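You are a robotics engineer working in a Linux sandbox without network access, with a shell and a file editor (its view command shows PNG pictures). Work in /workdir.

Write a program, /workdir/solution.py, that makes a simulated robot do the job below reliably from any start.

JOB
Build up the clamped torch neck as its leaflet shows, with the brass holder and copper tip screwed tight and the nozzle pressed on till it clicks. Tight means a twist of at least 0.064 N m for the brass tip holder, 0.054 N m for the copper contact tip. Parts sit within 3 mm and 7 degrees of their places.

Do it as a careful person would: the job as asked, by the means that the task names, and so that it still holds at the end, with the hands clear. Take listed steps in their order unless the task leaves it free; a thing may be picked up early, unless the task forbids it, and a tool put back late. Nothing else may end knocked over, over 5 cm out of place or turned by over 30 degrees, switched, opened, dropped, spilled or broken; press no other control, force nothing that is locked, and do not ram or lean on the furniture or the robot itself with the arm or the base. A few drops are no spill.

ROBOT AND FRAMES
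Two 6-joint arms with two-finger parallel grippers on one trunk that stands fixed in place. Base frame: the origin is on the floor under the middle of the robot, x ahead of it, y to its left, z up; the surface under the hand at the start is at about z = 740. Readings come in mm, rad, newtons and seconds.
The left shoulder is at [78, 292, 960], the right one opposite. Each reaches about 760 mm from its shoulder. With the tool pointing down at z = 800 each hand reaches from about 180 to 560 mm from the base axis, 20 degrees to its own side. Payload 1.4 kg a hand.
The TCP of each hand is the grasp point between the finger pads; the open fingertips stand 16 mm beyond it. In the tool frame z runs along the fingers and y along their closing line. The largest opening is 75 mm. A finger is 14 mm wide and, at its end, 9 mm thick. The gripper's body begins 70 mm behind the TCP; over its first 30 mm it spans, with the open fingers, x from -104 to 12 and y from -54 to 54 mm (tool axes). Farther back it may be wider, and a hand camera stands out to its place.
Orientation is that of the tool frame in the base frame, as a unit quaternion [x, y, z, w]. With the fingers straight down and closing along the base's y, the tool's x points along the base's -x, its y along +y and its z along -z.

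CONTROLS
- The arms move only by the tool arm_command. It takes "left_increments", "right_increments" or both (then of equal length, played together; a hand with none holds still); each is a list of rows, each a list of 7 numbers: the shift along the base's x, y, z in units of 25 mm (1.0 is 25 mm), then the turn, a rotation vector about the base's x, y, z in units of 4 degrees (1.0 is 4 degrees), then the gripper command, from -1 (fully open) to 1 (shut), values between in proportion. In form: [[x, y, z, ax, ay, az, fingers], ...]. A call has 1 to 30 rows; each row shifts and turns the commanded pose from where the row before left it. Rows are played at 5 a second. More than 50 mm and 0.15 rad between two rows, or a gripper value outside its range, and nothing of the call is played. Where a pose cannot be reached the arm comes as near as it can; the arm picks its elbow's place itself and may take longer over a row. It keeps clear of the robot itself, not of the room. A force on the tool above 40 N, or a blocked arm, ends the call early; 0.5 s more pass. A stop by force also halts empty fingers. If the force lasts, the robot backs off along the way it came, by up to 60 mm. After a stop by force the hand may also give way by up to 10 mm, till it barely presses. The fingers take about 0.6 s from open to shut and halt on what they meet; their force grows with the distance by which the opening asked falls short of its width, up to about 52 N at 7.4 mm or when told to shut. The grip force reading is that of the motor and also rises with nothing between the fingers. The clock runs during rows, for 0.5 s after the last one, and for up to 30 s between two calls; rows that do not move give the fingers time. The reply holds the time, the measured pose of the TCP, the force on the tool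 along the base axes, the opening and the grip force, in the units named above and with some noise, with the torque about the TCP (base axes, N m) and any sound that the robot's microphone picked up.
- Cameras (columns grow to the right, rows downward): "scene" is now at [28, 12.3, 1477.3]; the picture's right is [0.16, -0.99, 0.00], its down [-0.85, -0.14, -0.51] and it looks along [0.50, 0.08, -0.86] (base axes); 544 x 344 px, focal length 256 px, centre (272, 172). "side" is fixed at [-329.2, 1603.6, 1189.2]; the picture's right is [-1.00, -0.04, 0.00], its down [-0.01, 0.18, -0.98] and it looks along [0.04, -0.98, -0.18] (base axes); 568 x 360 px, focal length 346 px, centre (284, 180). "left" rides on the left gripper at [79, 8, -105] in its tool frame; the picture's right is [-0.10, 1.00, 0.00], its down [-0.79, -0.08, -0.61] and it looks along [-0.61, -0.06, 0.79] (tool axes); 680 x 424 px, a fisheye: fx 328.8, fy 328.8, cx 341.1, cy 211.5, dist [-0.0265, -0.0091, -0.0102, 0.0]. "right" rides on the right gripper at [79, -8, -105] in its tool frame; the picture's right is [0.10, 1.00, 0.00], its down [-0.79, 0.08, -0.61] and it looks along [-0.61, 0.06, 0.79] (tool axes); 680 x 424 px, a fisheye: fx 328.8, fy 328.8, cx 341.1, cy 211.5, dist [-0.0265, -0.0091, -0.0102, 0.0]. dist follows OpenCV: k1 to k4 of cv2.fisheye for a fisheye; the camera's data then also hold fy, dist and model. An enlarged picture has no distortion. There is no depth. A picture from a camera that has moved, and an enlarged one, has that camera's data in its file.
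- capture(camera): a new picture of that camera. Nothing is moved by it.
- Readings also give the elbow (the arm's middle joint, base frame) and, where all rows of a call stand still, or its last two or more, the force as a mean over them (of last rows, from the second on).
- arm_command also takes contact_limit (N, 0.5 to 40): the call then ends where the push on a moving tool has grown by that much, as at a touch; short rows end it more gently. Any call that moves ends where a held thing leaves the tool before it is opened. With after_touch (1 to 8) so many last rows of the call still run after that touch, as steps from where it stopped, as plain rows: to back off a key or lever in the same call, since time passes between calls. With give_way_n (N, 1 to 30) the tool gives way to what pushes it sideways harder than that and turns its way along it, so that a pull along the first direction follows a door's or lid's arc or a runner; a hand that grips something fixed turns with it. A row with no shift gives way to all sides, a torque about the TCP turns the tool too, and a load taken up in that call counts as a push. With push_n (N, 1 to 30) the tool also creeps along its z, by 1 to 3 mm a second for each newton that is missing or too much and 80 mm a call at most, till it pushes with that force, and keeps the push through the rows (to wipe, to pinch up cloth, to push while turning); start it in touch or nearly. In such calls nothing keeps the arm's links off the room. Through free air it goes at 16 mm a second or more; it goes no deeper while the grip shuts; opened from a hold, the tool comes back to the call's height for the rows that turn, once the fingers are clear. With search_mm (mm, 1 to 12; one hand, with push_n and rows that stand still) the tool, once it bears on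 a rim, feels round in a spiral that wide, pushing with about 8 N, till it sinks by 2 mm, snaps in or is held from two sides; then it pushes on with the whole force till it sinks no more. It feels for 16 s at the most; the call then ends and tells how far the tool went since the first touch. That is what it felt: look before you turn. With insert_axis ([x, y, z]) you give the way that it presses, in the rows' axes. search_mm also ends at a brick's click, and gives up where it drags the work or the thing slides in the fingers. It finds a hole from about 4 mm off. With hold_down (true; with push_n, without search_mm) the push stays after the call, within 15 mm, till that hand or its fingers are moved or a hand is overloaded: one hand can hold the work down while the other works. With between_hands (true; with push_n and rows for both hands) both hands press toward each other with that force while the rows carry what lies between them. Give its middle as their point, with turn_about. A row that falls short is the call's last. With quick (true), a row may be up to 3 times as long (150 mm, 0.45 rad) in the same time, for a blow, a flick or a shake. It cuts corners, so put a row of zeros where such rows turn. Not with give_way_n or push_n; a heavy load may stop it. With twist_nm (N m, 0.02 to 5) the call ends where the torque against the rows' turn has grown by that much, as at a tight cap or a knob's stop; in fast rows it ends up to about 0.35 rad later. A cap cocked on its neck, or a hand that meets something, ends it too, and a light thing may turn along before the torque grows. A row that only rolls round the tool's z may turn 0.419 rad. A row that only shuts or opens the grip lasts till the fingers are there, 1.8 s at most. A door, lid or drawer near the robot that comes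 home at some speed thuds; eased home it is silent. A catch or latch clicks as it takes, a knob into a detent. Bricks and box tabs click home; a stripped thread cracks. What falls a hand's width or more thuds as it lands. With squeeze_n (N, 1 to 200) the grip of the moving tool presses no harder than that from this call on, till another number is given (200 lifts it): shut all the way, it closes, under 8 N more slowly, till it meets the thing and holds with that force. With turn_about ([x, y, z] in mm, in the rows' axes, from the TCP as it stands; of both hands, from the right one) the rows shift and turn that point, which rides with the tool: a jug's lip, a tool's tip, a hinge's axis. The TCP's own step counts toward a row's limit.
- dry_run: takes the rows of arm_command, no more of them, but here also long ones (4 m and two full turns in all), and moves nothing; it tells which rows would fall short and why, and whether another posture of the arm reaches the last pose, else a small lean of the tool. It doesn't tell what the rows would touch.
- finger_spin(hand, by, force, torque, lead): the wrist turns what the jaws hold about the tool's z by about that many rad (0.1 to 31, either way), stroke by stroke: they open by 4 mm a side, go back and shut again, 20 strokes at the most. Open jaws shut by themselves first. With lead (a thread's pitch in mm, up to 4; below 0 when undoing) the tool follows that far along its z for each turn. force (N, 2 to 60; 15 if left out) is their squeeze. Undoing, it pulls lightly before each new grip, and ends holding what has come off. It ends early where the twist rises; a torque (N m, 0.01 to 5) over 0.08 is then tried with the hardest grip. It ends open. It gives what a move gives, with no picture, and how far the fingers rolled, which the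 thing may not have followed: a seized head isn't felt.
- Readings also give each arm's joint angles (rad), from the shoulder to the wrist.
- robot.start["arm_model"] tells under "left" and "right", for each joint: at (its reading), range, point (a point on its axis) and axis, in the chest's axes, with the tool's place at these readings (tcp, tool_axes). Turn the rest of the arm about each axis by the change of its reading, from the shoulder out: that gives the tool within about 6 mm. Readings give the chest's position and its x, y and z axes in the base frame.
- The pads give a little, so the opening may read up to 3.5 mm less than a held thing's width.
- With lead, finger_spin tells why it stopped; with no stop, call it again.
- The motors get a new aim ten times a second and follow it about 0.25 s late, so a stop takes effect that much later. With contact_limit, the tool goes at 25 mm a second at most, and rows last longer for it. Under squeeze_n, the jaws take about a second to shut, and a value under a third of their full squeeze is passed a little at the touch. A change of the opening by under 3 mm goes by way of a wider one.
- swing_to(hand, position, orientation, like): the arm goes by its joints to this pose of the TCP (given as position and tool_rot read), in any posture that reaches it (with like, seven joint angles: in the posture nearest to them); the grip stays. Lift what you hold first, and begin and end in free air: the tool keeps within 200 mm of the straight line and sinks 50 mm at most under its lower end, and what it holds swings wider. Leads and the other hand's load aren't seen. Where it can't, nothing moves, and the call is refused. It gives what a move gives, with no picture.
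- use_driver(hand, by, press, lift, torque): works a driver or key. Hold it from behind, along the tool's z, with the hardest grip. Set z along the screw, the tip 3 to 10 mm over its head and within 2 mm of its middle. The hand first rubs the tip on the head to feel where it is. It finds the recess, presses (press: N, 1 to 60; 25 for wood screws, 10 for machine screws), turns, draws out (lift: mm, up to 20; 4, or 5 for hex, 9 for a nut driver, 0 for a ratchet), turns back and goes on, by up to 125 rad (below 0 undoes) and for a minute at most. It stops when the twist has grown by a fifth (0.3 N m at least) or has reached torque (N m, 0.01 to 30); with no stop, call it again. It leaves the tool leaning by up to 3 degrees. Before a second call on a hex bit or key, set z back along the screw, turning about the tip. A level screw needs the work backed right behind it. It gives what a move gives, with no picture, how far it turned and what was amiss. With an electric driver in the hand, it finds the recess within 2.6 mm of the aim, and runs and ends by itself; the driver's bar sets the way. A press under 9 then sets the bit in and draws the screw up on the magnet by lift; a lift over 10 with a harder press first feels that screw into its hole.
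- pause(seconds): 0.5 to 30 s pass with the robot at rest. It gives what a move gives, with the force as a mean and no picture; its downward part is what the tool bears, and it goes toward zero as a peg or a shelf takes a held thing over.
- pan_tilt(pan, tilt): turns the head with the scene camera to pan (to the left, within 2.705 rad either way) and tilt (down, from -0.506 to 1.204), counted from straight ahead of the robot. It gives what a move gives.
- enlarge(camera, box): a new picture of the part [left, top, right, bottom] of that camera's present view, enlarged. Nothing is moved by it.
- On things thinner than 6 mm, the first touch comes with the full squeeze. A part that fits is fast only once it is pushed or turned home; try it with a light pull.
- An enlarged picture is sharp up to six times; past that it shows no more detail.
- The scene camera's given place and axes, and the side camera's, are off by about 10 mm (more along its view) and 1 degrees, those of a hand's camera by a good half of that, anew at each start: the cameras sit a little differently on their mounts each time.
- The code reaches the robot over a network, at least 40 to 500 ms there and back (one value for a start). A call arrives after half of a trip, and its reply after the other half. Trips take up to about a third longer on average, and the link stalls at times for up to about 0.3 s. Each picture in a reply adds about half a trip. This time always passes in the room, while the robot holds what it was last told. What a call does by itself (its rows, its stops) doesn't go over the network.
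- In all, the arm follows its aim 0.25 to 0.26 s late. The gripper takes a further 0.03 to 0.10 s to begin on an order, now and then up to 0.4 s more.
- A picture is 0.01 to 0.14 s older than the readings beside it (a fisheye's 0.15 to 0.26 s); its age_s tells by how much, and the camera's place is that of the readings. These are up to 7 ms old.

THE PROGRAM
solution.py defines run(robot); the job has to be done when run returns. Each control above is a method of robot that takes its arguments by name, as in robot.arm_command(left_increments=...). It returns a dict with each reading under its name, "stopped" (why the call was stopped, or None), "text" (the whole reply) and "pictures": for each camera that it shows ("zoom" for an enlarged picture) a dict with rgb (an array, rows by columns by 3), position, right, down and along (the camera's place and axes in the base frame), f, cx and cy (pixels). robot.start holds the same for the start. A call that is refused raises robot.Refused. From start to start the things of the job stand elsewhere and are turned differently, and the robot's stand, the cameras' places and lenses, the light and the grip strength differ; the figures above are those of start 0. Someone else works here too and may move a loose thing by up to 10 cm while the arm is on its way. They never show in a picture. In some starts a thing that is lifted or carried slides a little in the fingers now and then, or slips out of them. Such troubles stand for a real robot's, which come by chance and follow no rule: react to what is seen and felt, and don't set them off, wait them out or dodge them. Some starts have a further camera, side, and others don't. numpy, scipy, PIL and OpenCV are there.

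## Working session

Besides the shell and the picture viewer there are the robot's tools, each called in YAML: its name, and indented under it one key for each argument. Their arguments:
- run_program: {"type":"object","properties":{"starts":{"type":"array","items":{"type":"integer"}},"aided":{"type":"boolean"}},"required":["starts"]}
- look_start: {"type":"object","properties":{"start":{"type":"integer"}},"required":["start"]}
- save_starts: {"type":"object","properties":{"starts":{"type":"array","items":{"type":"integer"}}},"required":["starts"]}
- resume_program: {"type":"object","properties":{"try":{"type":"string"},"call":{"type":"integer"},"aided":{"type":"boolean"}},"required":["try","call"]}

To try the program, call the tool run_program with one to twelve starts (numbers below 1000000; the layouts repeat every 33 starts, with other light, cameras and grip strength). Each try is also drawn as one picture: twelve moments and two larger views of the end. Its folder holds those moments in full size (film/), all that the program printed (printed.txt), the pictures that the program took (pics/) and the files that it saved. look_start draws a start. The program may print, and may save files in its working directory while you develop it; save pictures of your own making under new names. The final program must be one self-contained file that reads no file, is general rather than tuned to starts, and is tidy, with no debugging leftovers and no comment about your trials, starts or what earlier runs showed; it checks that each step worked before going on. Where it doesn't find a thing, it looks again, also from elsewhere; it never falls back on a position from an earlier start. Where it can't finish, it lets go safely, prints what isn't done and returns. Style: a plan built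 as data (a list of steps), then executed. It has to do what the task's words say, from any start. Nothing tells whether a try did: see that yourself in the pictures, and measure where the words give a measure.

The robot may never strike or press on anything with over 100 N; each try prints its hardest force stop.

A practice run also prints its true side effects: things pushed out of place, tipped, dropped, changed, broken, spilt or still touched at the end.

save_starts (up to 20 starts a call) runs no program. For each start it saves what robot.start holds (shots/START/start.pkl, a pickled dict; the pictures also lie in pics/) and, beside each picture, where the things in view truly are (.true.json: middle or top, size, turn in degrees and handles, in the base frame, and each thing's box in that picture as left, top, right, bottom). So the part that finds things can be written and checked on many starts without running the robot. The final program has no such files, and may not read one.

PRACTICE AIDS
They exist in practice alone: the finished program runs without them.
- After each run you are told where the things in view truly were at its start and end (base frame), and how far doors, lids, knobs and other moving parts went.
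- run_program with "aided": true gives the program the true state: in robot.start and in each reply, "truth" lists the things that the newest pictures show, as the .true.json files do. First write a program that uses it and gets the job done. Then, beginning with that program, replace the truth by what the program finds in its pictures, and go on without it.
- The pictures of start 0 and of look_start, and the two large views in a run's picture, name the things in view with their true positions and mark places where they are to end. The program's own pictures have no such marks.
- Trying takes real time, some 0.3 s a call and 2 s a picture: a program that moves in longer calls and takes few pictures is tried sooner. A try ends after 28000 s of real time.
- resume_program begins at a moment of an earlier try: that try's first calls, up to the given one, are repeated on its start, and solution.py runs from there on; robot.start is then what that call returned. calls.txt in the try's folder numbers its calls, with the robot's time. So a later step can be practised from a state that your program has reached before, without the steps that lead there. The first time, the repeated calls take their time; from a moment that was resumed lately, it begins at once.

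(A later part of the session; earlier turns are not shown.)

```bash
cd /workdir && cat src/d_kinematics.py src/e_bench.py
```

```text
# ---------------------------------------------------------------- the arms' kinematics

LIMITS = np.array([[-2.583, 3.019], [-1.535, 2.059], [0.035, 3.054], [-1.535, 1.535], [0.035, 3.106], [-2.059, 2.059]])
LINKS = np.array([[20, 0, 0], [0, 0, 264], [245, 0, 60], [0, 0, -74], [0, 0, 0], [-44, 0, -166.3]])
HOME = np.array([0, 0, 90, 90, 90, 0]) * DEG
STRAIGHT_ELBOW = np.arctan2(60, 245)
FINGERS_DOWN = np.diag([-1.0, 1.0, -1.0])
SHOULDER_PLAY = 0.12 * DEG
STIFFNESS = np.array([360e3, 360e3, 360e3, 18e3, 11e3, 9e3])    # N mm for a radian


def leaning(yaw, lean):
    """Fingers pointing down and, by lean, towards the heading yaw; the closing line is level."""
    return rotation(yaw * UP) @ rotation([0, -lean, 0]) @ FINGERS_DOWN


class Chain:
    """One arm's links, each with a small unknown shift and turn that is learnt from looks at the neck."""

    def __init__(self, side):
        self.sign = 1 if side == "right" else -1
        self.shoulder = np.array([60, -300.0 * self.sign, 960])
        self.axes = np.array([[0, 0, 1], [0, 1, 0], [0, 1, 0], [0, 1, 0], [-1, 0, 0], [0, 0, -1]], float)
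        self.axes[[0, 4, 5]] *= self.sign
        self.errors = np.zeros((7, 6))
        self.doubt = np.tile([5, 5, 5, 0.5 * DEG, 0.5 * DEG, 0.5 * DEG], (7, 1))
        self.doubt[:6, 3:] += 2.5 * DEG * abs(self.axes)
        self.doubt[0, :3], self.doubt[6] = 20, [8, 8, 8, DEG, DEG, DEG]

    def frames(self, q, errors=None):
        """The frame before each joint, and last the tool frame."""
        p, R, frames = self.shoulder, np.eye(3), []
        for k in range(7):
            if errors is not None:
                p, R = p + R @ errors[k, :3], R @ rotation(errors[k, 3:])
            frames.append(frame(p, R if k < 6 else R @ FINGERS_DOWN))
            if k < 6:
                R = R @ rotation(self.axes[k] * (q[k] - HOME[k]))
                p = p + R @ LINKS[k]
        return frames

    def correction(self, q, slack=0.0):
        """What takes a pose as the motors read it to where it truly is."""
        true_q = q - [SHOULDER_PLAY * slack, 0, 0, 0, 0, 0]
        return self.frames(true_q, self.errors)[6] @ inverse(self.frames(q)[6])

    def slopes(self, q, point):
        """How a pose at point, riding on the tool, moves with each link error."""
        frames, columns = self.frames(q, self.errors), []
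        frames[6] = frames[6] @ frame(R=FINGERS_DOWN)
        for T in frames:
            R = T[:3, :3]
            columns.append(np.block([[R, np.cross(R.T, point - T[:3, 3]).T], [np.zeros((3, 3)), R]]))
        return np.hstack(columns)

    def give(self, q, force):
        """How far the joints yield to a force on the tool."""
        *frames, tool = self.frames(q)
        torques = [T[:3, :3] @ axis @ np.cross(tool[:3, 3] - T[:3, 3], force) for T, axis in zip(frames, self.axes)]
        return np.array(torques) / STIFFNESS

    def joints(self, T):
        """The joint angles for a pose as the motors read it; beyond reach the elbow's angle falls below straight."""
        wrist = carry(T, [-44, 0, -166.3]) - self.shoulder
        back = rotation(-heading(wrist) * UP)
        hand = back @ T[:3, :3] @ FINGERS_DOWN
        pitch, roll = np.arctan2(hand[0, 2], hand[2, 2]), np.arcsin(np.clip(-hand[1, 2], -1, 1))
        spin = heading((rotation([-roll, 0, 0]) @ rotation([0, -pitch, 0]) @ hand)[:, 0])
        out, up = np.hypot(*wrist[:2]) - 20 + 74 * np.sin(pitch), wrist[2] + 74 * np.cos(pitch)
        span, upper, fore = np.hypot(out, up), LINKS[1, 2], np.linalg.norm(LINKS[2])
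        lift = np.arctan2(out, up) - np.arccos(np.clip((span ** 2 + upper ** 2 - fore ** 2) / (2 * span * upper), -1, 1))
        droop = STRAIGHT_ELBOW - np.arctan2(up - upper * np.cos(lift), out - upper * np.sin(lift))
        elbow = droop - lift + np.pi / 2 - max(0, span - upper - fore) / 100
        return np.array([self.sign * heading(wrist), lift, elbow, pitch - droop + np.pi / 2,
                         np.pi / 2 - self.sign * roll, -self.sign * spin])

    def solve(self, T, slack=0.0, rounds=4):
        """The joint angles and the motors' pose that put the tool truly at T."""
        aim = T
        for _ in range(rounds):
            aim = inverse(self.correction(self.joints(aim), slack)) @ T
        return self.joints(aim), aim


def headroom(q):
    """How far the joints are from their stops, and the elbow from straight, in rad."""
    return min((q - LIMITS[:, 0]).min(), (LIMITS[:, 1] - q).min(), (q[2] - STRAIGHT_ELBOW - 0.2) / 2)


# ---------------------------------------------------------------- the parts, the bench, and what a hand must keep clear of

TABLE, NECK_HEIGHT = 740.0, 143.0
FINGER_SPHERES = 64     # how many of a hand's spheres come before those of its body


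class Trouble(Exception):
    """A step did not work out."""


@dataclass(eq=False)
class Part:
    """A part of the torch. Its frame sits in the middle of its foot, with z along its axis."""
    name: str
    shape: object
    width: float
    length: float
    band: tuple         # the stretch of its length that has the full width
    low: float          # how far over its foot the fingertips grip it best
    tint: tuple         # log(red / green) and log(green / blue) against the table's grey
    reversible: bool
    mouth: float        # where its foot meets what it goes on; this and the next are heights over the neck's top face
    loose: float        # where it comes to rest by its own weight
    seat: float         # where it ends
    way: tuple          # how its foot goes on, as (mm forwards, mm over the mouth, degrees leaning back)
    pose: np.ndarray = None     # where it was last seen; None while it is held or lost
    mounted: bool = False
    tried: list = field(default_factory=list)   # hand poses with which it has been fetched

    @property
    def radius(self):
        return self.width / 2 / (np.cos(30 * DEG) if self.shape is HOLDER else 1)

    def middle(self, pose):
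        return carry(pose, [0, 0, self.length / 2])

    def about(self, middle, R):
        """The pose with this middle and attitude."""
        return frame(middle - R[:, 2] * self.length / 2, R)

    def ends(self, pose):
        return carry(pose, [[0, 0, 0], [0, 0, self.length]])

    def skin(self, depth=0.0):
        """Points just under the outer surface."""
        rim = circle(1, 0, 1)[2] * (self.width / 2 - depth)
        return np.vstack([rim + z * UP for z in np.linspace(self.band[0] + depth, self.band[1] - depth, 4)])

    def spheres(self):
        size = min(self.radius, self.length / 2, 6.0)
        rim = circle(1, 0, 1)[2][::2] * (self.radius - size)
        heights = np.linspace(size, self.length - size, int(self.length / 10) + 2)
        return np.array([np.r_[p + z * UP, size] for z in heights for p in rim])

    def depth(self, R):
        """How far its lowest point is below its middle, in this attitude."""
        return -((np.vstack([self.skin(), self.ends(frame())]) - self.length / 2 * UP) @ R[2]).min()

    def level(self, R):
        """The attitude made exactly upright or exactly lying, if it nearly is."""
        axis = R[:, 2]
        if 0.1 < abs(axis[2]) < 0.99:
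            return R
        return swing(axis, unit(axis * ([0, 0, 1] if abs(axis[2]) > 0.5 else [1, 1, 0]))) @ R

    def spins(self):
        """Turns about its axis that change its outline."""
        return [rotation(a * DEG * UP) for a in ((0, 20, -20) if self.shape is HOLDER else (0,))]

    def attitudes(self, tilt):
        """The ways in which it can rest with its axis at this angle from upright."""
        if tilt in (0, 180):
            return [rotation([tilt * DEG, 0, 0]) @ R for R in self.spins()]
        headings = range(0, 180 if tilt == 90 and self.reversible else 360, 15 if tilt == 90 else 24)
        return [rotation(a * DEG * UP) @ rotation([0, tilt * DEG, 0]) for a in headings]


def hand_spheres(gap, sign):
    """Spheres (x, y, z, radius) that fill the fingers, the gripper's body and its camera, in the tool frame."""
    spheres = []
    for z, r in ((14.5, 1.6), (11, 2), (7, 2.4), (2, 2.9), (-4, 3.4), (-12, 4.3), (-22, 6.2), (-34, 8.5), (-47, 11), (-60, 13)):
        far = -88 if z == -60 else 1.03 * z - 21.5 + 1.4 * r
        spheres += [(x, side * (gap / 2 + r), z, r) for x in np.linspace(7 - r, far, 4) for side in (1, -1)]
    spheres += [(x, y, z, 19) for x in np.linspace(-88, -4, 5) for y in np.linspace(-38, 38, 4) for z in (-86, -112)]
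    spheres += [(84, -8 * sign, -112, 24), (55, -4 * sign, -122, 18), (25, 0, -125, 22), (-44, 0, -160, 48)]
    return np.array(spheres, float)


def placed(spheres, pose):
    return np.c_[carry(pose, spheres[:, :3]), spheres[:, 3]]


def outside(beyond):
    return np.linalg.norm(np.maximum(beyond, 0), axis=1) + np.minimum(beyond.max(1), 0)


def to_box(points, middle, half):
    return outside(abs(points - middle) - half)


def to_cylinder(points, radius, low, high):
    x, y, z = points.T
    return outside(np.c_[np.hypot(x, y) - radius, np.maximum(low - z, z - high)])


def to_rod(points, a, b, radius):
    a, along = np.array(a), np.subtract(b, a)
    nearest = a + np.clip((points - a) @ along / (along @ along), 0, 1)[:, None] * along
    return np.linalg.norm(points - nearest, axis=1) - radius


class Bench:
    """What is known of the bench: the neck's frame (x towards the leaflet), the peg board and the parts."""
    PEGS = ((-125, 8.7, 26), (0, 8.5, 18), (60, 6, 20), (125, 2.7, 18))
    STAND = ((50, 0, 830), (122, 440, 32))
    LEADS = ((-120, -700, -143), (125, 394, 22))

    def __init__(self, parts):
        self.parts, self.neck, self.board = parts, None, None

    @property
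    def top(self):
        return self.neck[:3, 3]

    @property
    def summit(self):
        """How high the neck's stud, or the highest part on it, stands over its top face."""
        return max([8.0] + [part.loose + part.length for part in self.parts if part.mounted])

    def spots(self, xs, ys):
        """Points on the table, from distances behind the neck and to its left."""
        return carry(self.neck, [[x, y, -NECK_HEIGHT] for x in xs for y in ys])

    def stack(self, shown=None):
        """The neck with the parts that are on it."""
        return Stack([(NECK, frame())] + [(part.shape, inverse(self.neck) @ part.pose)
                                          for part in self.parts if part.mounted], shown)

    def scenery(self, neck=True):
        """Everything known that can hide something, as (shape, pose)."""
        things = [(PLATE, self.neck), (NECK, self.neck)] * neck + [(BOARD, self.board)]
        things += [(part.shape, part.pose) for part in self.parts if neck or not part.mounted]
        return [thing for thing in things if thing[1] is not None]

    def floor(self, point, R):
        """The height of what a part stands on that has its middle over this point; a leaning one reaches the table."""
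        if 0.1 < abs(R[2, 2]) < 0.97:
            return TABLE
        if self.board is not None and (abs(carry(inverse(self.board), point)[:2]) < BOARD.limits[:2]).all():
            return TABLE + BOARD.length
        return TABLE + Plate.THICK * (abs(carry(inverse(self.neck), point) - Plate.CENTRE)[:2] < Plate.HALF).all()

    def distances(self, points, ignore=()):
        """The distance of each point from the nearest solid thing other than the table."""
        local = carry(inverse(self.neck), points)
        found = [to_box(points, *self.STAND), to_box(local, *self.LEADS),
                 to_box(local, Plate.CENTRE + 5 * UP, np.r_[Plate.HALF, 5])]
        found += [to_rod(local, *rod) for rod in Plate.BODY]
        if NECK not in ignore:
            found += [to_cylinder(local, r, -52, top) for r, top in ((13.5, -28), (10, 0), (3, 8))]
        if self.board is not None:
            local = carry(inverse(self.board), points)
            found.append(to_box(local, 0, BOARD.limits[[0, 1, 4]]))
            found += [to_cylinder(local - [x, 0, 0], r, 0, top) for x, r, top in self.PEGS]
        found += [to_cylinder(carry(inverse(part.pose), points), part.radius, 0, part.length)
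                  for part in self.parts if part.pose is not None and part.shape not in ignore]
        return np.min(found, 0) - 0.8

    def clearance(self, spheres, ignore=()):
        return (np.minimum(self.distances(spheres[:, :3], ignore), spheres[:, 2] - TABLE) - spheres[:, 3]).min()

    def intrusion(self, spheres):
        """How deep spheres reach into the bench's back row, where the leaflet and the welding sets stand."""
        x, y, z = carry(inverse(self.neck), spheres[:, :3]).T
        height, r = z + NECK_HEIGHT, spheres[:, 3]
        leaflet = np.min([x - 35 - 0.45 * height, 275 - height, 240 - y], 0) + r
        welders = np.min([x - 20, -240 - y, 320 - height], 0) + r
        return max(0.0, leaflet.max(), welders.max())
```

```bash
cd /workdir && cat src/f_arm.py src/g_calibrate.py
```

```text
# ---------------------------------------------------------------- one arm with its hand and camera

RAISED = np.array([0.0, 0.0, 0.9, 1.5, 1.57, 0.0])
WIDE_OPEN, FULL_SQUEEZE = 75.0, 60.0


def quaternion_matrix(quaternion):
    x, y, z, w = unit(quaternion)
    cross = np.array([[0, -z, y], [z, 0, -x], [-y, x, 0]])
    return np.eye(3) + 2 * w * cross + 2 * cross @ cross


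class Link:
    """The robot's controls, keeping the newest readings and the sounds heard."""

    def __init__(self, robot):
        self.robot, self.readings, self.heard = robot, dict(robot.start), ""

    def call(self, control, **arguments):
        try:
            reply = getattr(self.robot, control)(**arguments)
        except self.robot.Refused as refusal:
            raise Trouble(f"{control} was refused: {refusal}") from None
        self.readings.update(reply)
        self.heard += "".join(line for line in reply["text"].splitlines() if line.startswith("heard"))
        return reply


class Arm:
    """Moves the point between the fingers to true poses, and takes pictures whose true poses are known."""

    def __init__(self, link, side, bench):
        self.link, self.side, self.bench, self.chain = link, side, bench, Chain(side)
        self.lens = link.readings["pictures"][side]
        self.mount = inverse(self.motor_pose) @ camera_pose(self.lens)
        self.fingers = frame()          # the fingers' true frame in the tool frame, as the camera sees them
        self.slack = 0.0                # which side of its play the shoulder is on, -1 to 1
        self.shift = np.zeros(3)        # what the last look added to the learnt link errors
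        self.asked = self.motor_pose    # where the motors come to rest under the last command, if nothing hinders them
        self.opening = WIDE_OPEN        # the opening asked for
        self.sightings, self.uncertainty, self.calibrated = [], None, False
        self.load, self.hold = None, None   # the part in the hand and its pose in the fingers' frame

    def read(self, name):
        return np.array(self.link.readings[f"{self.side}_{name}"], float)

    @property
    def q(self):
        return np.delete(self.read("joint angles"), 2)

    @property
    def gap(self):
        return float(self.read("finger_gap"))

    @property
    def motor_pose(self):
        return frame(self.read("position"), quaternion_matrix(self.read("tool_rot")))

    @property
    def correction(self):
        return frame(self.shift) @ self.chain.correction(self.q, self.slack)

    @property
    def pose(self):
        return self.correction @ self.motor_pose @ self.fingers

    @property
    def aim(self):
        """The true pose that the hand is meant to have."""
        return self.correction @ self.asked @ self.fingers

    def solve(self, pose, slack=0.0, rounds=4):
        return self.chain.solve(frame(-self.shift) @ pose @ inverse(self.fingers), slack, rounds)

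    def reach(self, *poses):
        return min(headroom(self.solve(pose, rounds=1)[0]) for pose in poses)

    def outward(self, point):
        return heading(point - self.chain.shoulder)

    # -- moving

    def rows(self, aims):
        steps = [difference(b, a) for a, b in zip([self.asked] + aims, aims)]
        grip = float(np.clip(1 - 2 * self.opening / WIDE_OPEN, -1, 1))
        return [[*map(float, step[:3] / 25), *map(float, step[3:] / (4 * DEG)), grip] for step in steps]

    def play(self, aims, trim=0.0, **options):
        """Sends the motors through these poses, a row each; trim is how much of the final miss to make up for."""
        rows, shoulder = self.rows(aims), [self.q[0]] + [self.chain.joints(aim)[0] for aim in aims[:-1]]
        for first in range(0, len(rows), 30):
            reply = self.link.call("arm_command", **{f"{self.side}_increments": rows[first:first + 30]}, **options)
            if reply["stopped"] or "out of reach" in reply["text"]:
                self.asked = self.motor_pose
                raise Trouble(f"the {self.side} arm stopped short: {reply['stopped'] or 'out of reach'}")
        for turn in np.diff(shoulder + [self.q[0]]):
            self.slack = float(np.clip(self.slack + turn / SHOULDER_PLAY, -1, 1))
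        self.asked = nudged(aims[-1], trim * difference(self.motor_pose, aims[-1]))
        return reply

    def follow(self, poses, trim=0.0):
        aims, slack, shoulder = [], self.slack, self.q[0]
        for pose in poses:
            turn = self.solve(pose, slack)[0][0] - shoulder
            slack, shoulder = float(np.clip(slack + turn / SHOULDER_PLAY, -1, 1)), shoulder + turn
            aims.append(self.solve(pose, slack)[1])
        return self.play(aims, trim)

    def line(self, goal, step=12.0, trim=0.0):
        start = self.aim
        way = difference(goal, start)
        count = int(max(np.linalg.norm(way[:3]) / step, np.linalg.norm(way[3:]) / 0.1)) + 1
        return self.follow([nudged(start, way * k / count) for k in range(1, count + 1)], trim)

    def settle(self, goal, step, tolerance=0.9):
        """Goes to a pose in free air and nudges the hand till the readings put it there."""
        for _ in range(4):
            self.line(goal, step, trim=0.5)
            if np.linalg.norm(difference(goal, self.pose)[:3]) < tolerance:
                return

    def push(self, pose, force):
        """Aims the soft joints past a pose by just so much that the hand, held there, pushes with this force."""
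        q = self.solve(pose)[0]
        self.play([self.chain.frames(q + self.chain.give(q, force))[6]] * 2)

    def open(self, opening):
        self.opening, self.load = min(opening, WIDE_OPEN), None
        self.play([self.asked] * 2)

    def shut(self, squeeze):
        self.opening = 0.0
        self.play([self.asked] * 3, squeeze_n=squeeze)

    def holds(self, part):
        return part.width - 4.5 < self.gap < 2 * part.radius + 1.5

    def joint_path(self, corners):
        path = []
        for a, b in zip([self.q] + corners, corners):
            count = int(max(abs(b - a).max() / 0.09, abs((b - a)[:3]).sum() / 0.065, abs((b - a)[1:4].sum()) / 0.08)) + 1
            path += [a + (b - a) * k / count for k in range(1, count + 1)]
        return path

    def risk(self, path, margin):
        """How much closer than its ends allow, or than the margin, a path brings forearm, hand and load to things."""
        carried = hand_spheres(max(self.gap, self.opening), self.chain.sign)
        if self.load is not None:
            carried = np.vstack([carried, placed(self.load.spheres(), self.hold)])
        room, depth = [], []
        for q in [self.q] + path:
            frames = self.chain.frames(q, self.chain.errors)
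            forearm = np.c_[np.linspace(frames[2][:3, 3], frames[3][:3, 3], 5), np.full(5, 50)]
            body = np.vstack([placed(carried, frame(self.shift) @ frames[6] @ self.fingers), forearm])
            room.append(self.bench.clearance(body))
            depth.append(self.bench.intrusion(body))
        rank = np.arange(len(room))
        wanted = np.minimum(margin, np.minimum(room[0] + 2 * rank, room[-1] + 2 * rank[::-1]))
        return max((wanted - room).max(), max(depth) - max(depth[0], depth[-1]))

    def travel(self, goal, margin=24.0):
        """Goes to a pose, or to six joint angles, by a way that is clear of everything known."""
        end = self.solve(goal)[0] if np.ndim(goal) == 2 else goal
        if headroom(end) < 0:
            raise Trouble(f"the {self.side} arm cannot reach there")
        ways, random = [[end]], np.random.default_rng(len(self.sightings))
        for lift in (0.12, 0.25, 0.45):
            above = [q - lift * np.array([0, 1, 0, -0.6, 0, 0]) for q in (self.q, end)]
            ways += [[above[0], end], [above[1], end], above + [end]]
        ways += [[q + random.normal([0, -0.2, 0, 0, 0, 0], [0, 0.2, 0.2, 0.25, 0.15, 0.2]) for q in (self.q, end)] + [end]
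                 for _ in range(60)]
        furthest_back = min(-0.35, self.q[1], end[1])
        for way in ways:
            path = self.joint_path(way)
            if all(headroom(q) >= 0 and q[1] >= furthest_back for q in way) and self.risk(path, margin) < 1.0:
                aims = [self.chain.frames(q)[6] for q in path]
                if self.possible(aims):
                    self.play(aims, trim=0.5)
                    return
        raise Trouble(f"there is no clear way for the {self.side} arm")

    def possible(self, aims):
        """Whether the robot expects to get through these poses without meeting itself."""
        stride = -(-len(aims) // 30)
        rows = self.rows(aims[::-1][::stride][::-1])
        return "fall short" not in self.link.call("dry_run", **{f"{self.side}_increments": rows})["text"]

    def rise(self):
        """From where it starts, lifts the arm out of the head's view; it never swings outwards past straight ahead."""
        q = self.q
        corners = [np.r_[q[0], min(q[1], 0.1), 1.55, RAISED[3:5], q[5]], np.r_[q[0], RAISED[1:5], q[5]],
                   np.r_[min(q[0], 0), RAISED[1:]]]
        self.play([self.chain.frames(q)[6] for q in self.joint_path(corners)])

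    def rest(self):
        if abs(self.q - RAISED)[1:].max() > 0.1:
            self.travel(RAISED)

    # -- looking

    def look(self, points, margin, neck=True):
        """An enlarged picture round these points, with the fingers and the known things as blockers."""
        camera = self.correction @ self.motor_pose @ self.mount
        local = carry(inverse(camera), points)
        aside = np.linalg.norm(local[:, :2], axis=1, keepdims=True)
        angle = np.minimum(np.arctan2(aside, local[:, 2:]), 1.3)
        bent = angle * (1 + sum(k * angle ** (2 * n + 2) for n, k in enumerate(self.lens["dist"])))
        pixels = [self.lens["cx"], self.lens["cy"]] + self.lens["f"] * bent * local[:, :2] / aside
        size = np.array(self.lens["rgb"].shape[1::-1])
        pad = margin * self.lens["f"] / np.linalg.norm(local.mean(0))
        side = np.minimum(np.maximum(np.ptp(pixels, axis=0) + 2 * pad, size / 6), size)
        corner = np.clip((pixels.min(0) + pixels.max(0) - side) / 2, 0, size - side)
        box = [int(n) for n in (*corner, *(corner + side))]
        picture = self.link.call("enlarge", camera=self.side, box=box)["pictures"]["zoom"]
        blockers = self.bench.scenery(neck) + [(Fingers(self.gap), self.pose)]
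        return View(picture, camera, blockers + ([] if self.load is None else [(self.load.shape, self.pose @ self.hold)]))

    def find_fingers(self):
        """Measures where the fingertips are from the camera; gives whether they were seen."""
        view = self.look(carry(self.pose, [[0, s * (self.gap / 2 + 8), z] for s in (1, -1) for z in (16, -25)]), 14)
        view.blockers = []
        fit = locate(view, Fingers(self.gap), self.pose, spread(6, 0.3), 14)
        if fit.score > 0.6:
            self.fingers = self.fingers @ inverse(self.pose) @ fit.pose
        return fit.score > 0.6

    def learn(self, view, fit):
        """Takes in a sighting of the neck and solves for the link errors anew."""
        noise = np.linalg.inv(fit.information + np.linalg.inv(spread(50, 30))) + spread(0.45, 0.18)
        on_tool = self.mount @ inverse(view.pose) @ fit.pose
        self.sightings.append((self.q - [SHOULDER_PLAY * self.slack, 0, 0, 0, 0, 0], on_tool, np.linalg.inv(noise)))
        chain, stiffness = self.chain, np.diag(self.chain.doubt.ravel() ** -2.0)
        for attempt in range(4):
            normal, pull = stiffness.copy(), -stiffness @ chain.errors.ravel()
            for q, seen_on_tool, weight in self.sightings:
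                seen = chain.frames(q, chain.errors)[6] @ seen_on_tool
                miss, slopes = difference(self.bench.neck, seen), chain.slopes(q, seen[:3, 3])
                weight = weight / (1 + (miss @ weight @ miss / 15 if attempt > 1 else 0))
                normal, pull = normal + slopes.T @ weight @ slopes, pull + slopes.T @ weight @ miss
            chain.errors = chain.errors + np.linalg.solve(normal, pull).reshape(7, 6)
        self.uncertainty = np.linalg.inv(normal)
        self.shift = self.shift + self.bench.top - (self.correction @ self.motor_pose @ on_tool)[:3, 3]


# ---------------------------------------------------------------- what a hand's camera measures

SEEN = 0.58     # the share of a shape's edges that must show


def facing(point, yaw, lean, back):
    """A hand pose whose camera sees the point between the fingertips, this far beyond them."""
    R = leaning(yaw, lean)
    return frame(point - back * R @ unit([-79, 0, 105]), R)


def sight_neck(arm, with_plate=False):
    """Looks at the neck and learns from it; gives whether it was seen."""
    bench, doubt = arm.bench, spread(30, 4)
    if arm.sightings:
        slopes = arm.chain.slopes(arm.q, bench.top)
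        doubt = 4 * slopes @ arm.uncertainty @ slopes.T + spread(1.2, 0.4)
    radius, arm.shift = min(60.0, 3 + 1.5 * np.sqrt(np.diag(doubt)[:3].max())), np.zeros(3)
    close, bare = arm.look(carry(bench.neck, [[0, 0, 8], [0, 0, -38]]), radius + 14, neck=False), bench.stack(shown=1)
    fit = locate(close, bench.stack() if radius > 10 else bare, bench.neck, doubt, radius)
    if fit.score < SEEN:
        return False
    if with_plate:
        wide = arm.look(carry(fit.pose, Plate.CENTRE + [[0, 95, 0], [0, -95, 0]]), 50, neck=False)
        top = fit.pose[:3, 3]
        turns = [turned(fit.pose, angle * DEG, top) for angle in range(-8, 9, 2)]
        starts = [frame(top, swing(moved[:3, :3] @ Plate.CENTRE, carry(moved, Plate.CENTRE) - top) @ moved[:3, :3])
                  for _, moved in candidates(wide, PLATE, turns, 14)[:3]]
        both = [Fit([(close, bare), (wide, PLATE)], bench.neck, doubt, start) for start in starts]
        fit = max([fit] + both, key=lambda found: (found is not fit and found.score > 0.7) + found.score)
    arm.learn(close, fit)
    return True


def face(arm, point, turn, lean, back, margin=24.0):
    """Brings the hand to where its camera sees a point, or further back if need be; gives whether it could."""
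    spheres = hand_spheres(arm.opening, arm.chain.sign)
    for more in (0, 25, 50, 90, 140, 200):
        pose = facing(point, arm.outward(point) + turn * DEG, lean * DEG, back + more)
        if arm.reach(pose) > 0.08 and arm.bench.clearance(placed(spheres, pose)) > 25:
            arm.travel(pose, margin)
            return True
    return False


def calibrate(arm):
    """Learns an arm's errors from looks at the neck, first from afar and then from the postures of the work."""
    top, fingers_seen, arm.opening = arm.bench.top, False, 40.0
    for look in ((0, 15, 130), (35, 10, 110), (-35, 10, 110), (0, 30, 80), (20, 25, 170), (-20, 25, 170)):
        if len(arm.sightings) < 4 and face(arm, top, *look, 24 if arm.sightings else 60):
            sight_neck(arm, with_plate=True)
    if len(arm.sightings) < 2:
        raise Trouble(f"the {arm.side} hand's camera does not find the neck")
    for look in ((30, 40, 30), (-30, 40, 30), (-55, 55, 30), (0, 50, 30), (55, 55, 30)):
        if face(arm, top + 45 * UP, *look):
            sight_neck(arm)
            fingers_seen = fingers_seen or arm.find_fingers()
    if not fingers_seen:
        raise Trouble(f"the {arm.side} hand's camera does not find its own fingers")
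    arm.calibrated = True


def see_part(arm, part, pose, radius, tilt=1.2):
    """Fits a part that is within radius of a pose; if it looks odd, it may also be well tilted from there."""
    view = arm.look(part.ends(pose), radius + part.radius + 3)
    yaw = tilt if abs(pose[2, 2]) > 0.97 and part.shape is not HOLDER else 10
    fit = locate(view, part.shape, pose, spread(0.5 * radius, [tilt, tilt, yaw]), radius, part.spins())
    if fit.score < 0.75:
        tilts = [rotation(10 * DEG * axis) @ R for axis in circle(1, 0, 1)[2][::4] for R in part.spins()]
        other = locate(view, part.shape, pose, spread(radius, 10), radius + 4, tilts + part.spins())
        fit = other if other.score > fit.score + 0.1 else fit
    return fit


def see_hold(arm):
    """Measures how the held part lies between the fingers; gives whether it was seen."""
    for radius, tilt, enough in ((3, 2.5, 0.7), (12, 8, SEEN)):
        fit = see_part(arm, arm.load, arm.pose @ arm.hold, radius, tilt)
        if fit.score > enough:
            arm.hold = inverse(arm.pose) @ fit.pose
            return True
    return False


def measure_hold(arm):
    if not arm.holds(arm.load):
        raise Trouble(f"the {arm.load.name} is not between the fingers")
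    if not see_hold(arm):
        raise Trouble(f"the {arm.load.name} cannot be made out between the fingers")


def sight_loose(arm, part, radius):
    """Looks at a loose part and lines the hand's frame up with it."""
    leaning_over = 0.1 < abs(part.pose[2, 2]) < 0.97
    fit = see_part(arm, part, part.pose, radius, 5 if leaning_over else 1.2)
    if fit.score < SEEN:
        part.pose = None
        raise Trouble(f"the {part.name} is not where it was")
    middle, R = part.middle(part.pose), part.level(fit.pose[:3, :3])
    if middle[2] < TABLE + 70:
        middle[2] = arm.bench.floor(middle, R) + part.depth(R)
    arm.shift = arm.shift + middle - part.middle(fit.pose)
    part.pose = part.about(middle, R)


def sight_mounted(arm, part):
    """Looks at a part on the neck, from other sides too if need be; gives the height of its foot over the neck."""
    for turn in (None, 0, 35, -35):
        if turn is not None:
            arm.line(backed(arm.aim, 25))
            face(arm, part.middle(part.pose), turn, 40, 70)
        if sight_neck(arm):
            fit = see_part(arm, part, part.pose, 4)
            offset = fit.pose[:3, 3] - arm.bench.top
            if fit.score > SEEN and np.hypot(*offset[:2]) < 3 and tilt_of(fit.pose) < 10 * DEG:
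                part.pose = fit.pose
                return offset[2]
    part.pose, part.mounted = None, False
    raise Trouble(f"the {part.name} is not on the neck")
```

```bash
cd /workdir && cat src/h_survey.py src/i_finder.py src/j_grasp.py
```

```text
# ---------------------------------------------------------------- the head camera

class Head:
    """Takes sharp pictures of the bench, pieced together from enlargements."""
    TILE = np.array([91, 57])

    def __init__(self, link):
        self.link, self.error = link, frame()

    def glance(self, point=None):
        """A wide picture, after turning to the point if one is given."""
        if point is not None:
            sight = point - self.link.readings["chest position"] - 515 * UP
            self.link.call("pan_tilt", pan=float(heading(sight)),
                           tilt=float(min(np.arctan2(-sight[2], np.hypot(*sight[:2])), 1.2)))
        picture = self.link.call("capture", camera="scene")["pictures"]["scene"]
        self.wide = View(picture, self.error @ camera_pose(picture))
        return self.wide

    def study(self, points):
        """A sharp picture that covers the space between these points."""
        size = np.array(self.wide.rgb.shape[1::-1])
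        hull = cv2.convexHull(np.clip(self.wide.project(points), 0, size - 1).astype(np.float32))
        low, extent = hull.min((0, 1)), np.ptp(hull, axis=(0, 1))
        counts = np.ceil(extent / (self.TILE - 1)).astype(int)
        low = np.clip(low + (extent - counts * (self.TILE - 1)) / 2, 0, size - self.TILE).astype(int)
        zoom = size[0] / self.TILE[0]
        centre = (self.wide.centre + 0.5 - low) * zoom
        rgb = np.zeros((*(counts * (self.TILE - 1) * zoom).astype(int)[::-1], 3), np.uint8)
        for cell in np.ndindex(*counts):
            corner = np.minimum(low + cell * (self.TILE - 1), size - self.TILE)
            square = (corner + self.TILE * [[0, 0], [1, 0], [1, 1], [0, 1]]).astype(np.float32)
            if cv2.intersectConvexConvex(hull, square)[0] > 0:
                tile = self.link.call("enlarge", camera="scene",
                                      box=[int(n) for n in (*corner, *(corner + self.TILE))])["pictures"]["zoom"]
                scale = self.wide.f * zoom / tile["f"]
                shift = centre - 0.5 - scale * (np.array([tile["cx"], tile["cy"]]) - 0.5)
                cv2.warpAffine(np.asarray(tile["rgb"]), np.c_[scale * np.eye(2), shift], rgb.shape[1::-1], rgb,
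                               cv2.INTER_CUBIC, cv2.BORDER_TRANSPARENT)
        return View({"rgb": rgb, "f": self.wide.f * zoom, "cx": centre[0], "cy": centre[1]}, self.wide.pose, shrink=2)


def top_view(view, place, half, step):
    """The picture laid flat on the x-y plane of a frame, and the point that each of its cells shows."""
    x, y = np.meshgrid(*(np.arange(-size, size + 1, step) for size in half), indexing="ij")
    points = carry(place, np.dstack([x, y, 0 * x]))
    ahead = (points - view.eye) @ view.pose[:3, 2] > 100
    pixels = np.where(ahead[..., None], view.project(points), -9).astype(np.float32)
    blur = max(0.3, 0.4 * step * view.f / np.linalg.norm(place[:3, 3] - view.eye))
    return cv2.remap(cv2.GaussianBlur(view.rgb, (0, 0), blur), pixels, None, cv2.INTER_LINEAR).astype(np.float32), points


def best_slabs(level, points, half, step, yaws, count):
    """Where a rectangle is higher in a top view's level than all that lies round it; the best places first."""
    reach = int((max(half) + 25) * 1.1 / step)
    cells = np.dstack(np.meshgrid(*[np.arange(-reach, reach + 1) * step] * 2, indexing="ij"))
    level = cv2.copyMakeBorder(level, *[reach] * 4, cv2.BORDER_REPLICATE)
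    matches = []
    for yaw in yaws:
        beyond = abs(cells @ rotation(yaw * UP)[:2, :2]) - half
        near, inside = (beyond.max(-1) > 4) & (beyond.max(-1) < 25), beyond.max(-1) < 0
        ends = near & (beyond[..., np.argmin(half)] < 0)
        means = [cv2.matchTemplate(level, (area / area.sum()).astype(np.float32), cv2.TM_CCORR)
                 for area in (inside, near & ~ends, ends)]
        matches.append(means[0] - 0.6 * means[1] - 0.4 * means[2])
    matches, found = np.array(matches), []
    for _ in range(count):
        turn, row, column = np.unravel_index(matches.argmax(), matches.shape)
        found.append((points[row, column], yaws[turn]))
        matches[:, np.linalg.norm(points - points[row, column], axis=-1) < 60] = -np.inf
    return found


def clamp_guesses(view):
    """Poses that the neck may have, from dark slabs on a light ground in a wide picture."""
    flat, points = top_view(view, frame([500, 0, TABLE + 5]), (400, 800), 5)
    level = flat.mean(-1)
    darkness = -np.minimum(level / np.percentile(level, 80), 1.0)
    slabs = best_slabs(darkness, points, Plate.HALF, 5, np.arange(-90, 91, 7.5) * DEG, 4)
    return [frame(point, rotation(yaw * UP)) @ frame(-Plate.CENTRE - 5 * UP) for point, yaw in slabs]


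def fit_clamp(view, guess):
    """Fits the clamp's foot and the neck together."""
    foot = carry(guess, Plate.CENTRE)
    turns = [turned(guess, angle * DEG, foot) for angle in range(-12, 13, 2)]
    doubt = spread(25, [1.5, 1.5, 3])
    start = Fit([(view, PLATE)], candidates(view, PLATE, turns, 30)[0][1], doubt).pose
    top = locate(view, NECK, start, spread(8, 1.5), 9).pose
    start = frame(top[:3, 3], swing(carry(start, Plate.CENTRE) - start[:3, 3], carry(start, Plate.CENTRE) - top[:3, 3])
                  @ start[:3, :3])
    return Fit([(view, PLATE), (view, NECK)], frame(start[:3, 3], rotation(heading(start[:3, 0]) * UP)), doubt, start)


def levelling(view, neck):
    """What corrects a camera's pose so that the neck, as it sees it, stands upright on the table."""
    R = swing(neck[:3, 2], UP)
    error = frame(view.eye - R @ view.eye, R)
    return raised(error, TABLE + NECK_HEIGHT - (error @ neck)[2, 3])


def find_board(view, neck):
    """The pose of the blue peg board, with x towards the end of the thin peg; None if it does not show."""
    flat, points = top_view(view, neck @ frame([-140, -30, BOARD.length - NECK_HEIGHT]), (180, 300), 3)
    blue = np.clip(3 * np.log((flat[..., 2] + 10) / (flat[..., 0] + 10)) - 0.6, 0, 1)
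    (point, yaw), = best_slabs(blue, points, (28, 160), 3, np.arange(-45, 46, 2.5) * DEG, 1)
    guess = frame(point - BOARD.length * UP, rotation((yaw - np.pi / 2) * UP) @ neck[:3, :3])
    doubt = spread([5, 5, 0.2], [0.1, 0.1, 2])
    fit = Fit([(view, BOARD)], guess, doubt, candidates(view, BOARD, [guess], 8)[0][1])
    if fit.score < 0.55:
        return None
    hole, peg = (top_view(view, fit.pose @ frame([x, 0, BOARD.length]), (2, 2), 1)[0].mean() for x in (-60, 60))
    return fit.pose if hole < peg else turned(fit.pose, np.pi, fit.pose[:3, 3])


# ---------------------------------------------------------------- finding loose parts in a picture

class Finder:
    """Searches one picture for parts that rest on the bench."""
    CELL = 80.0

    def __init__(self, view, bench):
        self.view, self.bench = view, bench
        colour = np.log(view.small + 4)
        tints = colour[..., :2] - colour[..., 1:]
        plain = (np.linalg.norm(tints, axis=-1) < 0.25) & (view.small.mean(-1) > np.percentile(view.small, 80) * 0.6)
        self.tints = tints - (np.median(tints[plain], 0) if plain.any() else 0)
        self.field, self.alike = view.field, None

    def likeness(self, points):
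        """How well the colour at each point is that of the part sought, 0 to 1."""
        cells = ((self.view.project(points)[None] + 0.5) / self.view.shrink - 0.5).astype(np.float32)
        return cv2.remap(self.alike, cells, None, cv2.INTER_LINEAR)[0]

    def resting(self, part, pose):
        """The pose on the same line of sight at which the part touches what is under it."""
        eye, R = self.view.eye, pose[:3, :3]
        sight = part.middle(pose) - eye
        for floor in (TABLE + BOARD.length, TABLE + Plate.THICK, TABLE):
            middle = eye + sight * (floor + part.depth(R) - eye[2]) / sight[2]
            if self.bench.floor(middle, R) == floor:
                break
        return part.about(middle, R)

    def merit(self, part, fit):
        whole = len(self.view.outline(part.shape, fit.pose, whole=True, hidden=True)[0])
        colour = np.percentile(self.likeness(carry(fit.pose, part.skin(1.2))), 60)
        return fit.score * min(1.0, 1.6 * fit.count / whole) * min(1.0, 1.5 * colour)

    def attend(self, part):
        """Keeps only those edges in the picture's edge field that lie by the part's colour and on no known thing."""
        off = 0 * self.tints if part.tint is None else (self.tints - part.tint) / (0.14 + 0.3 * np.abs(part.tint))
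        self.alike = np.exp(-(off ** 2).sum(-1) / 2).astype(np.float32)
        self.view.field = self.field * np.minimum(1, 1.5 * cv2.dilate(self.alike, np.ones((7, 7))))[..., None]
        self.view.blockers = self.bench.scenery()
        outlines = [carry(other.pose, np.vstack([other.skin(), other.skin(3) * [1, 1, 0] + other.length * UP]))
                    for other in self.bench.parts if other is not part and other.pose is not None]
        outlines += [carry(self.bench.neck, np.vstack([circle(r, 0, 5)[0] + end for end in (a, b)]))
                     for a, b, r in Plate.WITH_NECK]
        for points in outlines:
            cells = (self.view.project(points) / self.view.shrink).astype(np.int32)
            cv2.fillConvexPoly(self.view.field, cv2.convexHull(cells), (0, 0))

    def find(self, part, places):
        """The best (merit, pose) of the part within half a cell of any of these places."""
        self.attend(part)
        steps = np.arange(-0.7, 0.71, 0.04) * self.CELL
        cell = np.array([[x, y, 12] for x in steps for y in steps])
        places = [place for place in places if self.view.shows(self.view.project(place), -20)
                  and np.sort(self.likeness(place + cell))[-2] > 0.5]
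        best = 0.0, None
        for tilts, doubt, weight in (((0,), spread([3, 3, 0.7], [1, 1, 15]), 1.0),
                                     ((90,), spread([4, 4, 0.7], [1.5, 1.5, 10]), 0.95),
                                     ((25, 45, 68), spread([4, 4, 3], 12), 0.85)):
            if best[0] > 0.85 * weight:
                break
            guesses = []
            for place in places:
                poses = [part.about(place + part.depth(R) * UP, R) for tilt in tilts for R in part.attitudes(tilt)]
                guesses += candidates(self.view, part.shape, poses, 0.75 * self.CELL)[:3]
            guesses = [(match * (0.2 + self.likeness(carry(pose, part.skin(1.2))).mean()), self.resting(part, pose))
                       for match, pose in guesses]
            for _, pose in sorted(guesses, key=lambda guess: -guess[0])[:5]:
                fit = Fit([(self.view, part.shape)], pose, doubt, rounds=((5, 20), (3, 10), (2.5, 1)))
                best = max(best, (weight * self.merit(part, fit), fit.pose), key=lambda found: found[0])
        return best


# ---------------------------------------------------------------- choosing how to grip and where to set down

FINGERTIP = np.array([[7, 0, 16], [-5, 0, 16]])
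SPARE_REACH = 0.06
WORKING_LEANS = (45, 38, 30, 20, 52, 60, 68, 76)
OTHER_LEANS = (10, 0, -15, -30, -45, -60, 90, 105, 120, 135)


@dataclass
class Grasp:
    """A hand's pose on a part that rests on the bench."""
    cost: float
    foot: np.ndarray
    hand: np.ndarray
    hover: np.ndarray
    opening: float


def grip(spin, lean, low, bite=12.0):
    """The fingers in a part's frame: low is their tips' height over its foot, bite their reach past its axis."""
    R = leaning(0, lean)
    tips = FINGERTIP @ R.T
    return spun(spin) @ frame([bite - tips[:, 0].max(), 0, low - tips[:, 2].min()], R)


def purchase(part, hand):
    """How many mm of a part's length lie well between the pads."""
    x, _, z = carry(inverse(hand), np.arange(*part.band)[:, None] * UP).T
    return np.clip(np.min([7 - x, 16 - z, 0.7 * (21 + x - z), z + 12], 0) / 2.5, 0, 1).sum()


def poised(hold, foot):
    """The hand pose that has its part's foot in this frame, the fingers leaning towards the frame's x."""
    hand = inverse(hold)
    return foot @ spun(np.pi / 2 - heading(hand[:3, 1])) @ hand


def stance(arm, part, hold):
    """The reach that an arm has to spare in putting a held part on, and the best frame for it on the neck's top."""
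    bench, body, found = arm.bench, hand_spheres(30, arm.chain.sign)[FINGER_SPHERES:], []
    steepest = rotation([0, -max(key[2] for key in part.way) * DEG, 0])
    feet = [frame((bench.summit + 20) * UP), frame(part.mouth * UP, steepest), frame(part.loose * UP)]
    for turn in (0, 15, -15, 30, -30, 45, -45):
        base = spun(arm.outward(bench.top) + turn * DEG, bench.top)
        hands = [poised(hold, base @ foot) for foot in feet]
        room = min(bench.clearance(placed(body, hand)) for hand in hands)
        found.append((min(arm.reach(*hands), 0.25, (room - 6) / 50) - abs(turn) / 1500, base))
    return max(found, key=lambda item: item[0])


def weigh(arm, part, foot, hand, cost=0.0):
    """The grasp with this hand pose on a resting part; None if the hand cannot come in, or not lift the part."""
    def room(gap, poses, ignore=()):
        spheres = hand_spheres(gap, arm.chain.sign)
        spheres[:, 3] += 0.05 * np.linalg.norm(spheres[:, :3] - 14 * UP, axis=1)
        return arm.bench.clearance(np.vstack([placed(spheres, pose) for pose in poses]), ignore)

    if hand[2, 2] > -0.45 or arm.reach(hand) < SPARE_REACH:
        return None
    if room(part.width, [raised(hand, lift) for lift in (0, 15, 35)], [part.shape]) < 0:
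        return None
    hover = backed(hand, 30)
    while to_cylinder(carry(inverse(foot) @ hover, FINGERTIP), part.radius, 0, part.length).min() < 16:
        hover = backed(hover, 6)
    reach, found = arm.reach(hand, hover, raised(hand, 35)), []
    for opening in 2 * part.radius + np.array([14, 10, 7]):
        spare = room(opening, [raised(hand, 4), backed(hand, 10), backed(hand, 20), hover])
        if reach > SPARE_REACH and min(spare, room(opening, [hand])) >= 0:
            found.append(Grasp(cost + 20 * max(0, 0.3 - reach) + 3 * max(0, 4 - spare), foot, hand, hover, opening))
    return min(found, key=lambda grasp: grasp.cost, default=None)


def best_grasp(arm, part, pose, leans, near=None):
    """The cheapest grasp with any of these leans, given with their costs; the hand should be turned like near."""
    feet = [pose] + part.reversible * [pose @ frame(part.length * UP, FINGERS_DOWN)]
    options = []
    for lean, higher, bite in product(leans, (0, 1.2, 3, 7, 14, 28), (12, 8, 5.5, 4.2)):
        held = grip(0, lean * DEG, part.low + higher, bite)
        length = purchase(part, held)
        for foot, spin in product(feet, np.arange(0, 360, 15) * DEG):
            hand = foot @ spun(spin) @ held
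            if length > 3 and hand[2, 2] < -0.45:
                cost = leans[lean] + higher / 3 + (12 - bite) / 4 + max(0, 8 - length)
                cost += 5 * abs(wrapped(spin - 30 * DEG, 60 * DEG)) * (part.shape is HOLDER)
                cost += 0 if near is None else 4 * angle_between(hand, near)
                cost += sum(3 * np.exp(-(angle_between(hand, other) / 0.4) ** 2) for other in part.tried)
                options.append((cost, foot, hand))
    best = None
    for cost, foot, hand in sorted(options, key=lambda option: option[0]):
        if best is not None and cost >= best.cost:
            break
        grasp = weigh(arm, part, foot, hand, cost)
        if grasp is not None and (best is None or grasp.cost < best.cost):
            best = grasp
    return best


def direct_grasp(arm, part, pose, near=None):
    """The best grasp with which an arm can take a part straight on to the neck."""
    spare = {lean: stance(arm, part, inverse(grip(0, lean * DEG, part.low)))[0] for lean in WORKING_LEANS}
    leans = {lean: abs(lean - 45) / 5 + 30 * max(0, 0.2 - reach) for lean, reach in spare.items() if reach > SPARE_REACH}
    return best_grasp(arm, part, pose, leans, near)


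def free_spots(bench, part):
    """Open places on the table, well apart from one another; the roomiest first."""
    spots = bench.spots(range(-220, -55, 10), range(-230, 190, 10))
    room = bench.distances(spots + 10 * UP, [part.shape])
    merit, found = np.minimum(room, 45) - 0.02 * np.linalg.norm(spots - bench.top, axis=1), []
    for k in np.argsort(-merit):
        if room[k] > part.radius + 18 and all(np.linalg.norm(spots[k] - spot) > 60 for spot in found):
            found.append(spots[k])
    return found


def resting_place(arm, part, hold, good=lambda foot: True):
    """The grasp with which a held part can be left at a good place on the table; standing, if that can be done."""
    spots = free_spots(arm.bench, part)
    lying = [spun(angle * DEG)[:3, :3] @ rotation([0, np.pi / 2, 0]) for angle in range(0, 360, 45)]
    for R, spot in product([np.eye(3)] + lying, spots):
        foot = part.about(spot + part.depth(R) * UP, R)
        if arm.bench.clearance(placed(part.spheres(), raised(foot, 8)), [part.shape]) > 6:
            feet = [foot @ spun(spin * DEG) for spin in range(0, 360, 15)]
            found = [grasp for grasp in (weigh(arm, part, turn, turn @ inverse(hold)) for turn in feet) if grasp]
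            if found and good(foot):
                return min(found, key=lambda grasp: grasp.cost)
    return None


def plan_fetch(arms, part, choice, near=None):
    """Which arm of a choice takes a part, with which grasp, and where it has to change its grip, if it has to."""
    found = [(grasp.cost + 5 * (not arm.calibrated) + 2 * arms.index(arm), arm, grasp)
             for arm in choice if (grasp := direct_grasp(arm, part, part.pose, near))]
    if found:
        return *min(found, key=lambda item: item[0])[1:], None
    for lean in WORKING_LEANS + OTHER_LEANS:
        found += [(grasp.cost, arm, grasp) for arm in choice if (grasp := best_grasp(arm, part, part.pose, {lean: 0}, near))]
    for _, arm, grasp in sorted(found, key=lambda item: item[0]):
        place = resting_place(arm, part, inverse(grasp.hand) @ grasp.foot,
                              lambda foot: any(direct_grasp(other, part, foot) for other in arms))
        if place is not None:
            return arm, grasp, place
    raise Trouble(f"no grip has been found for the {part.name}")
```

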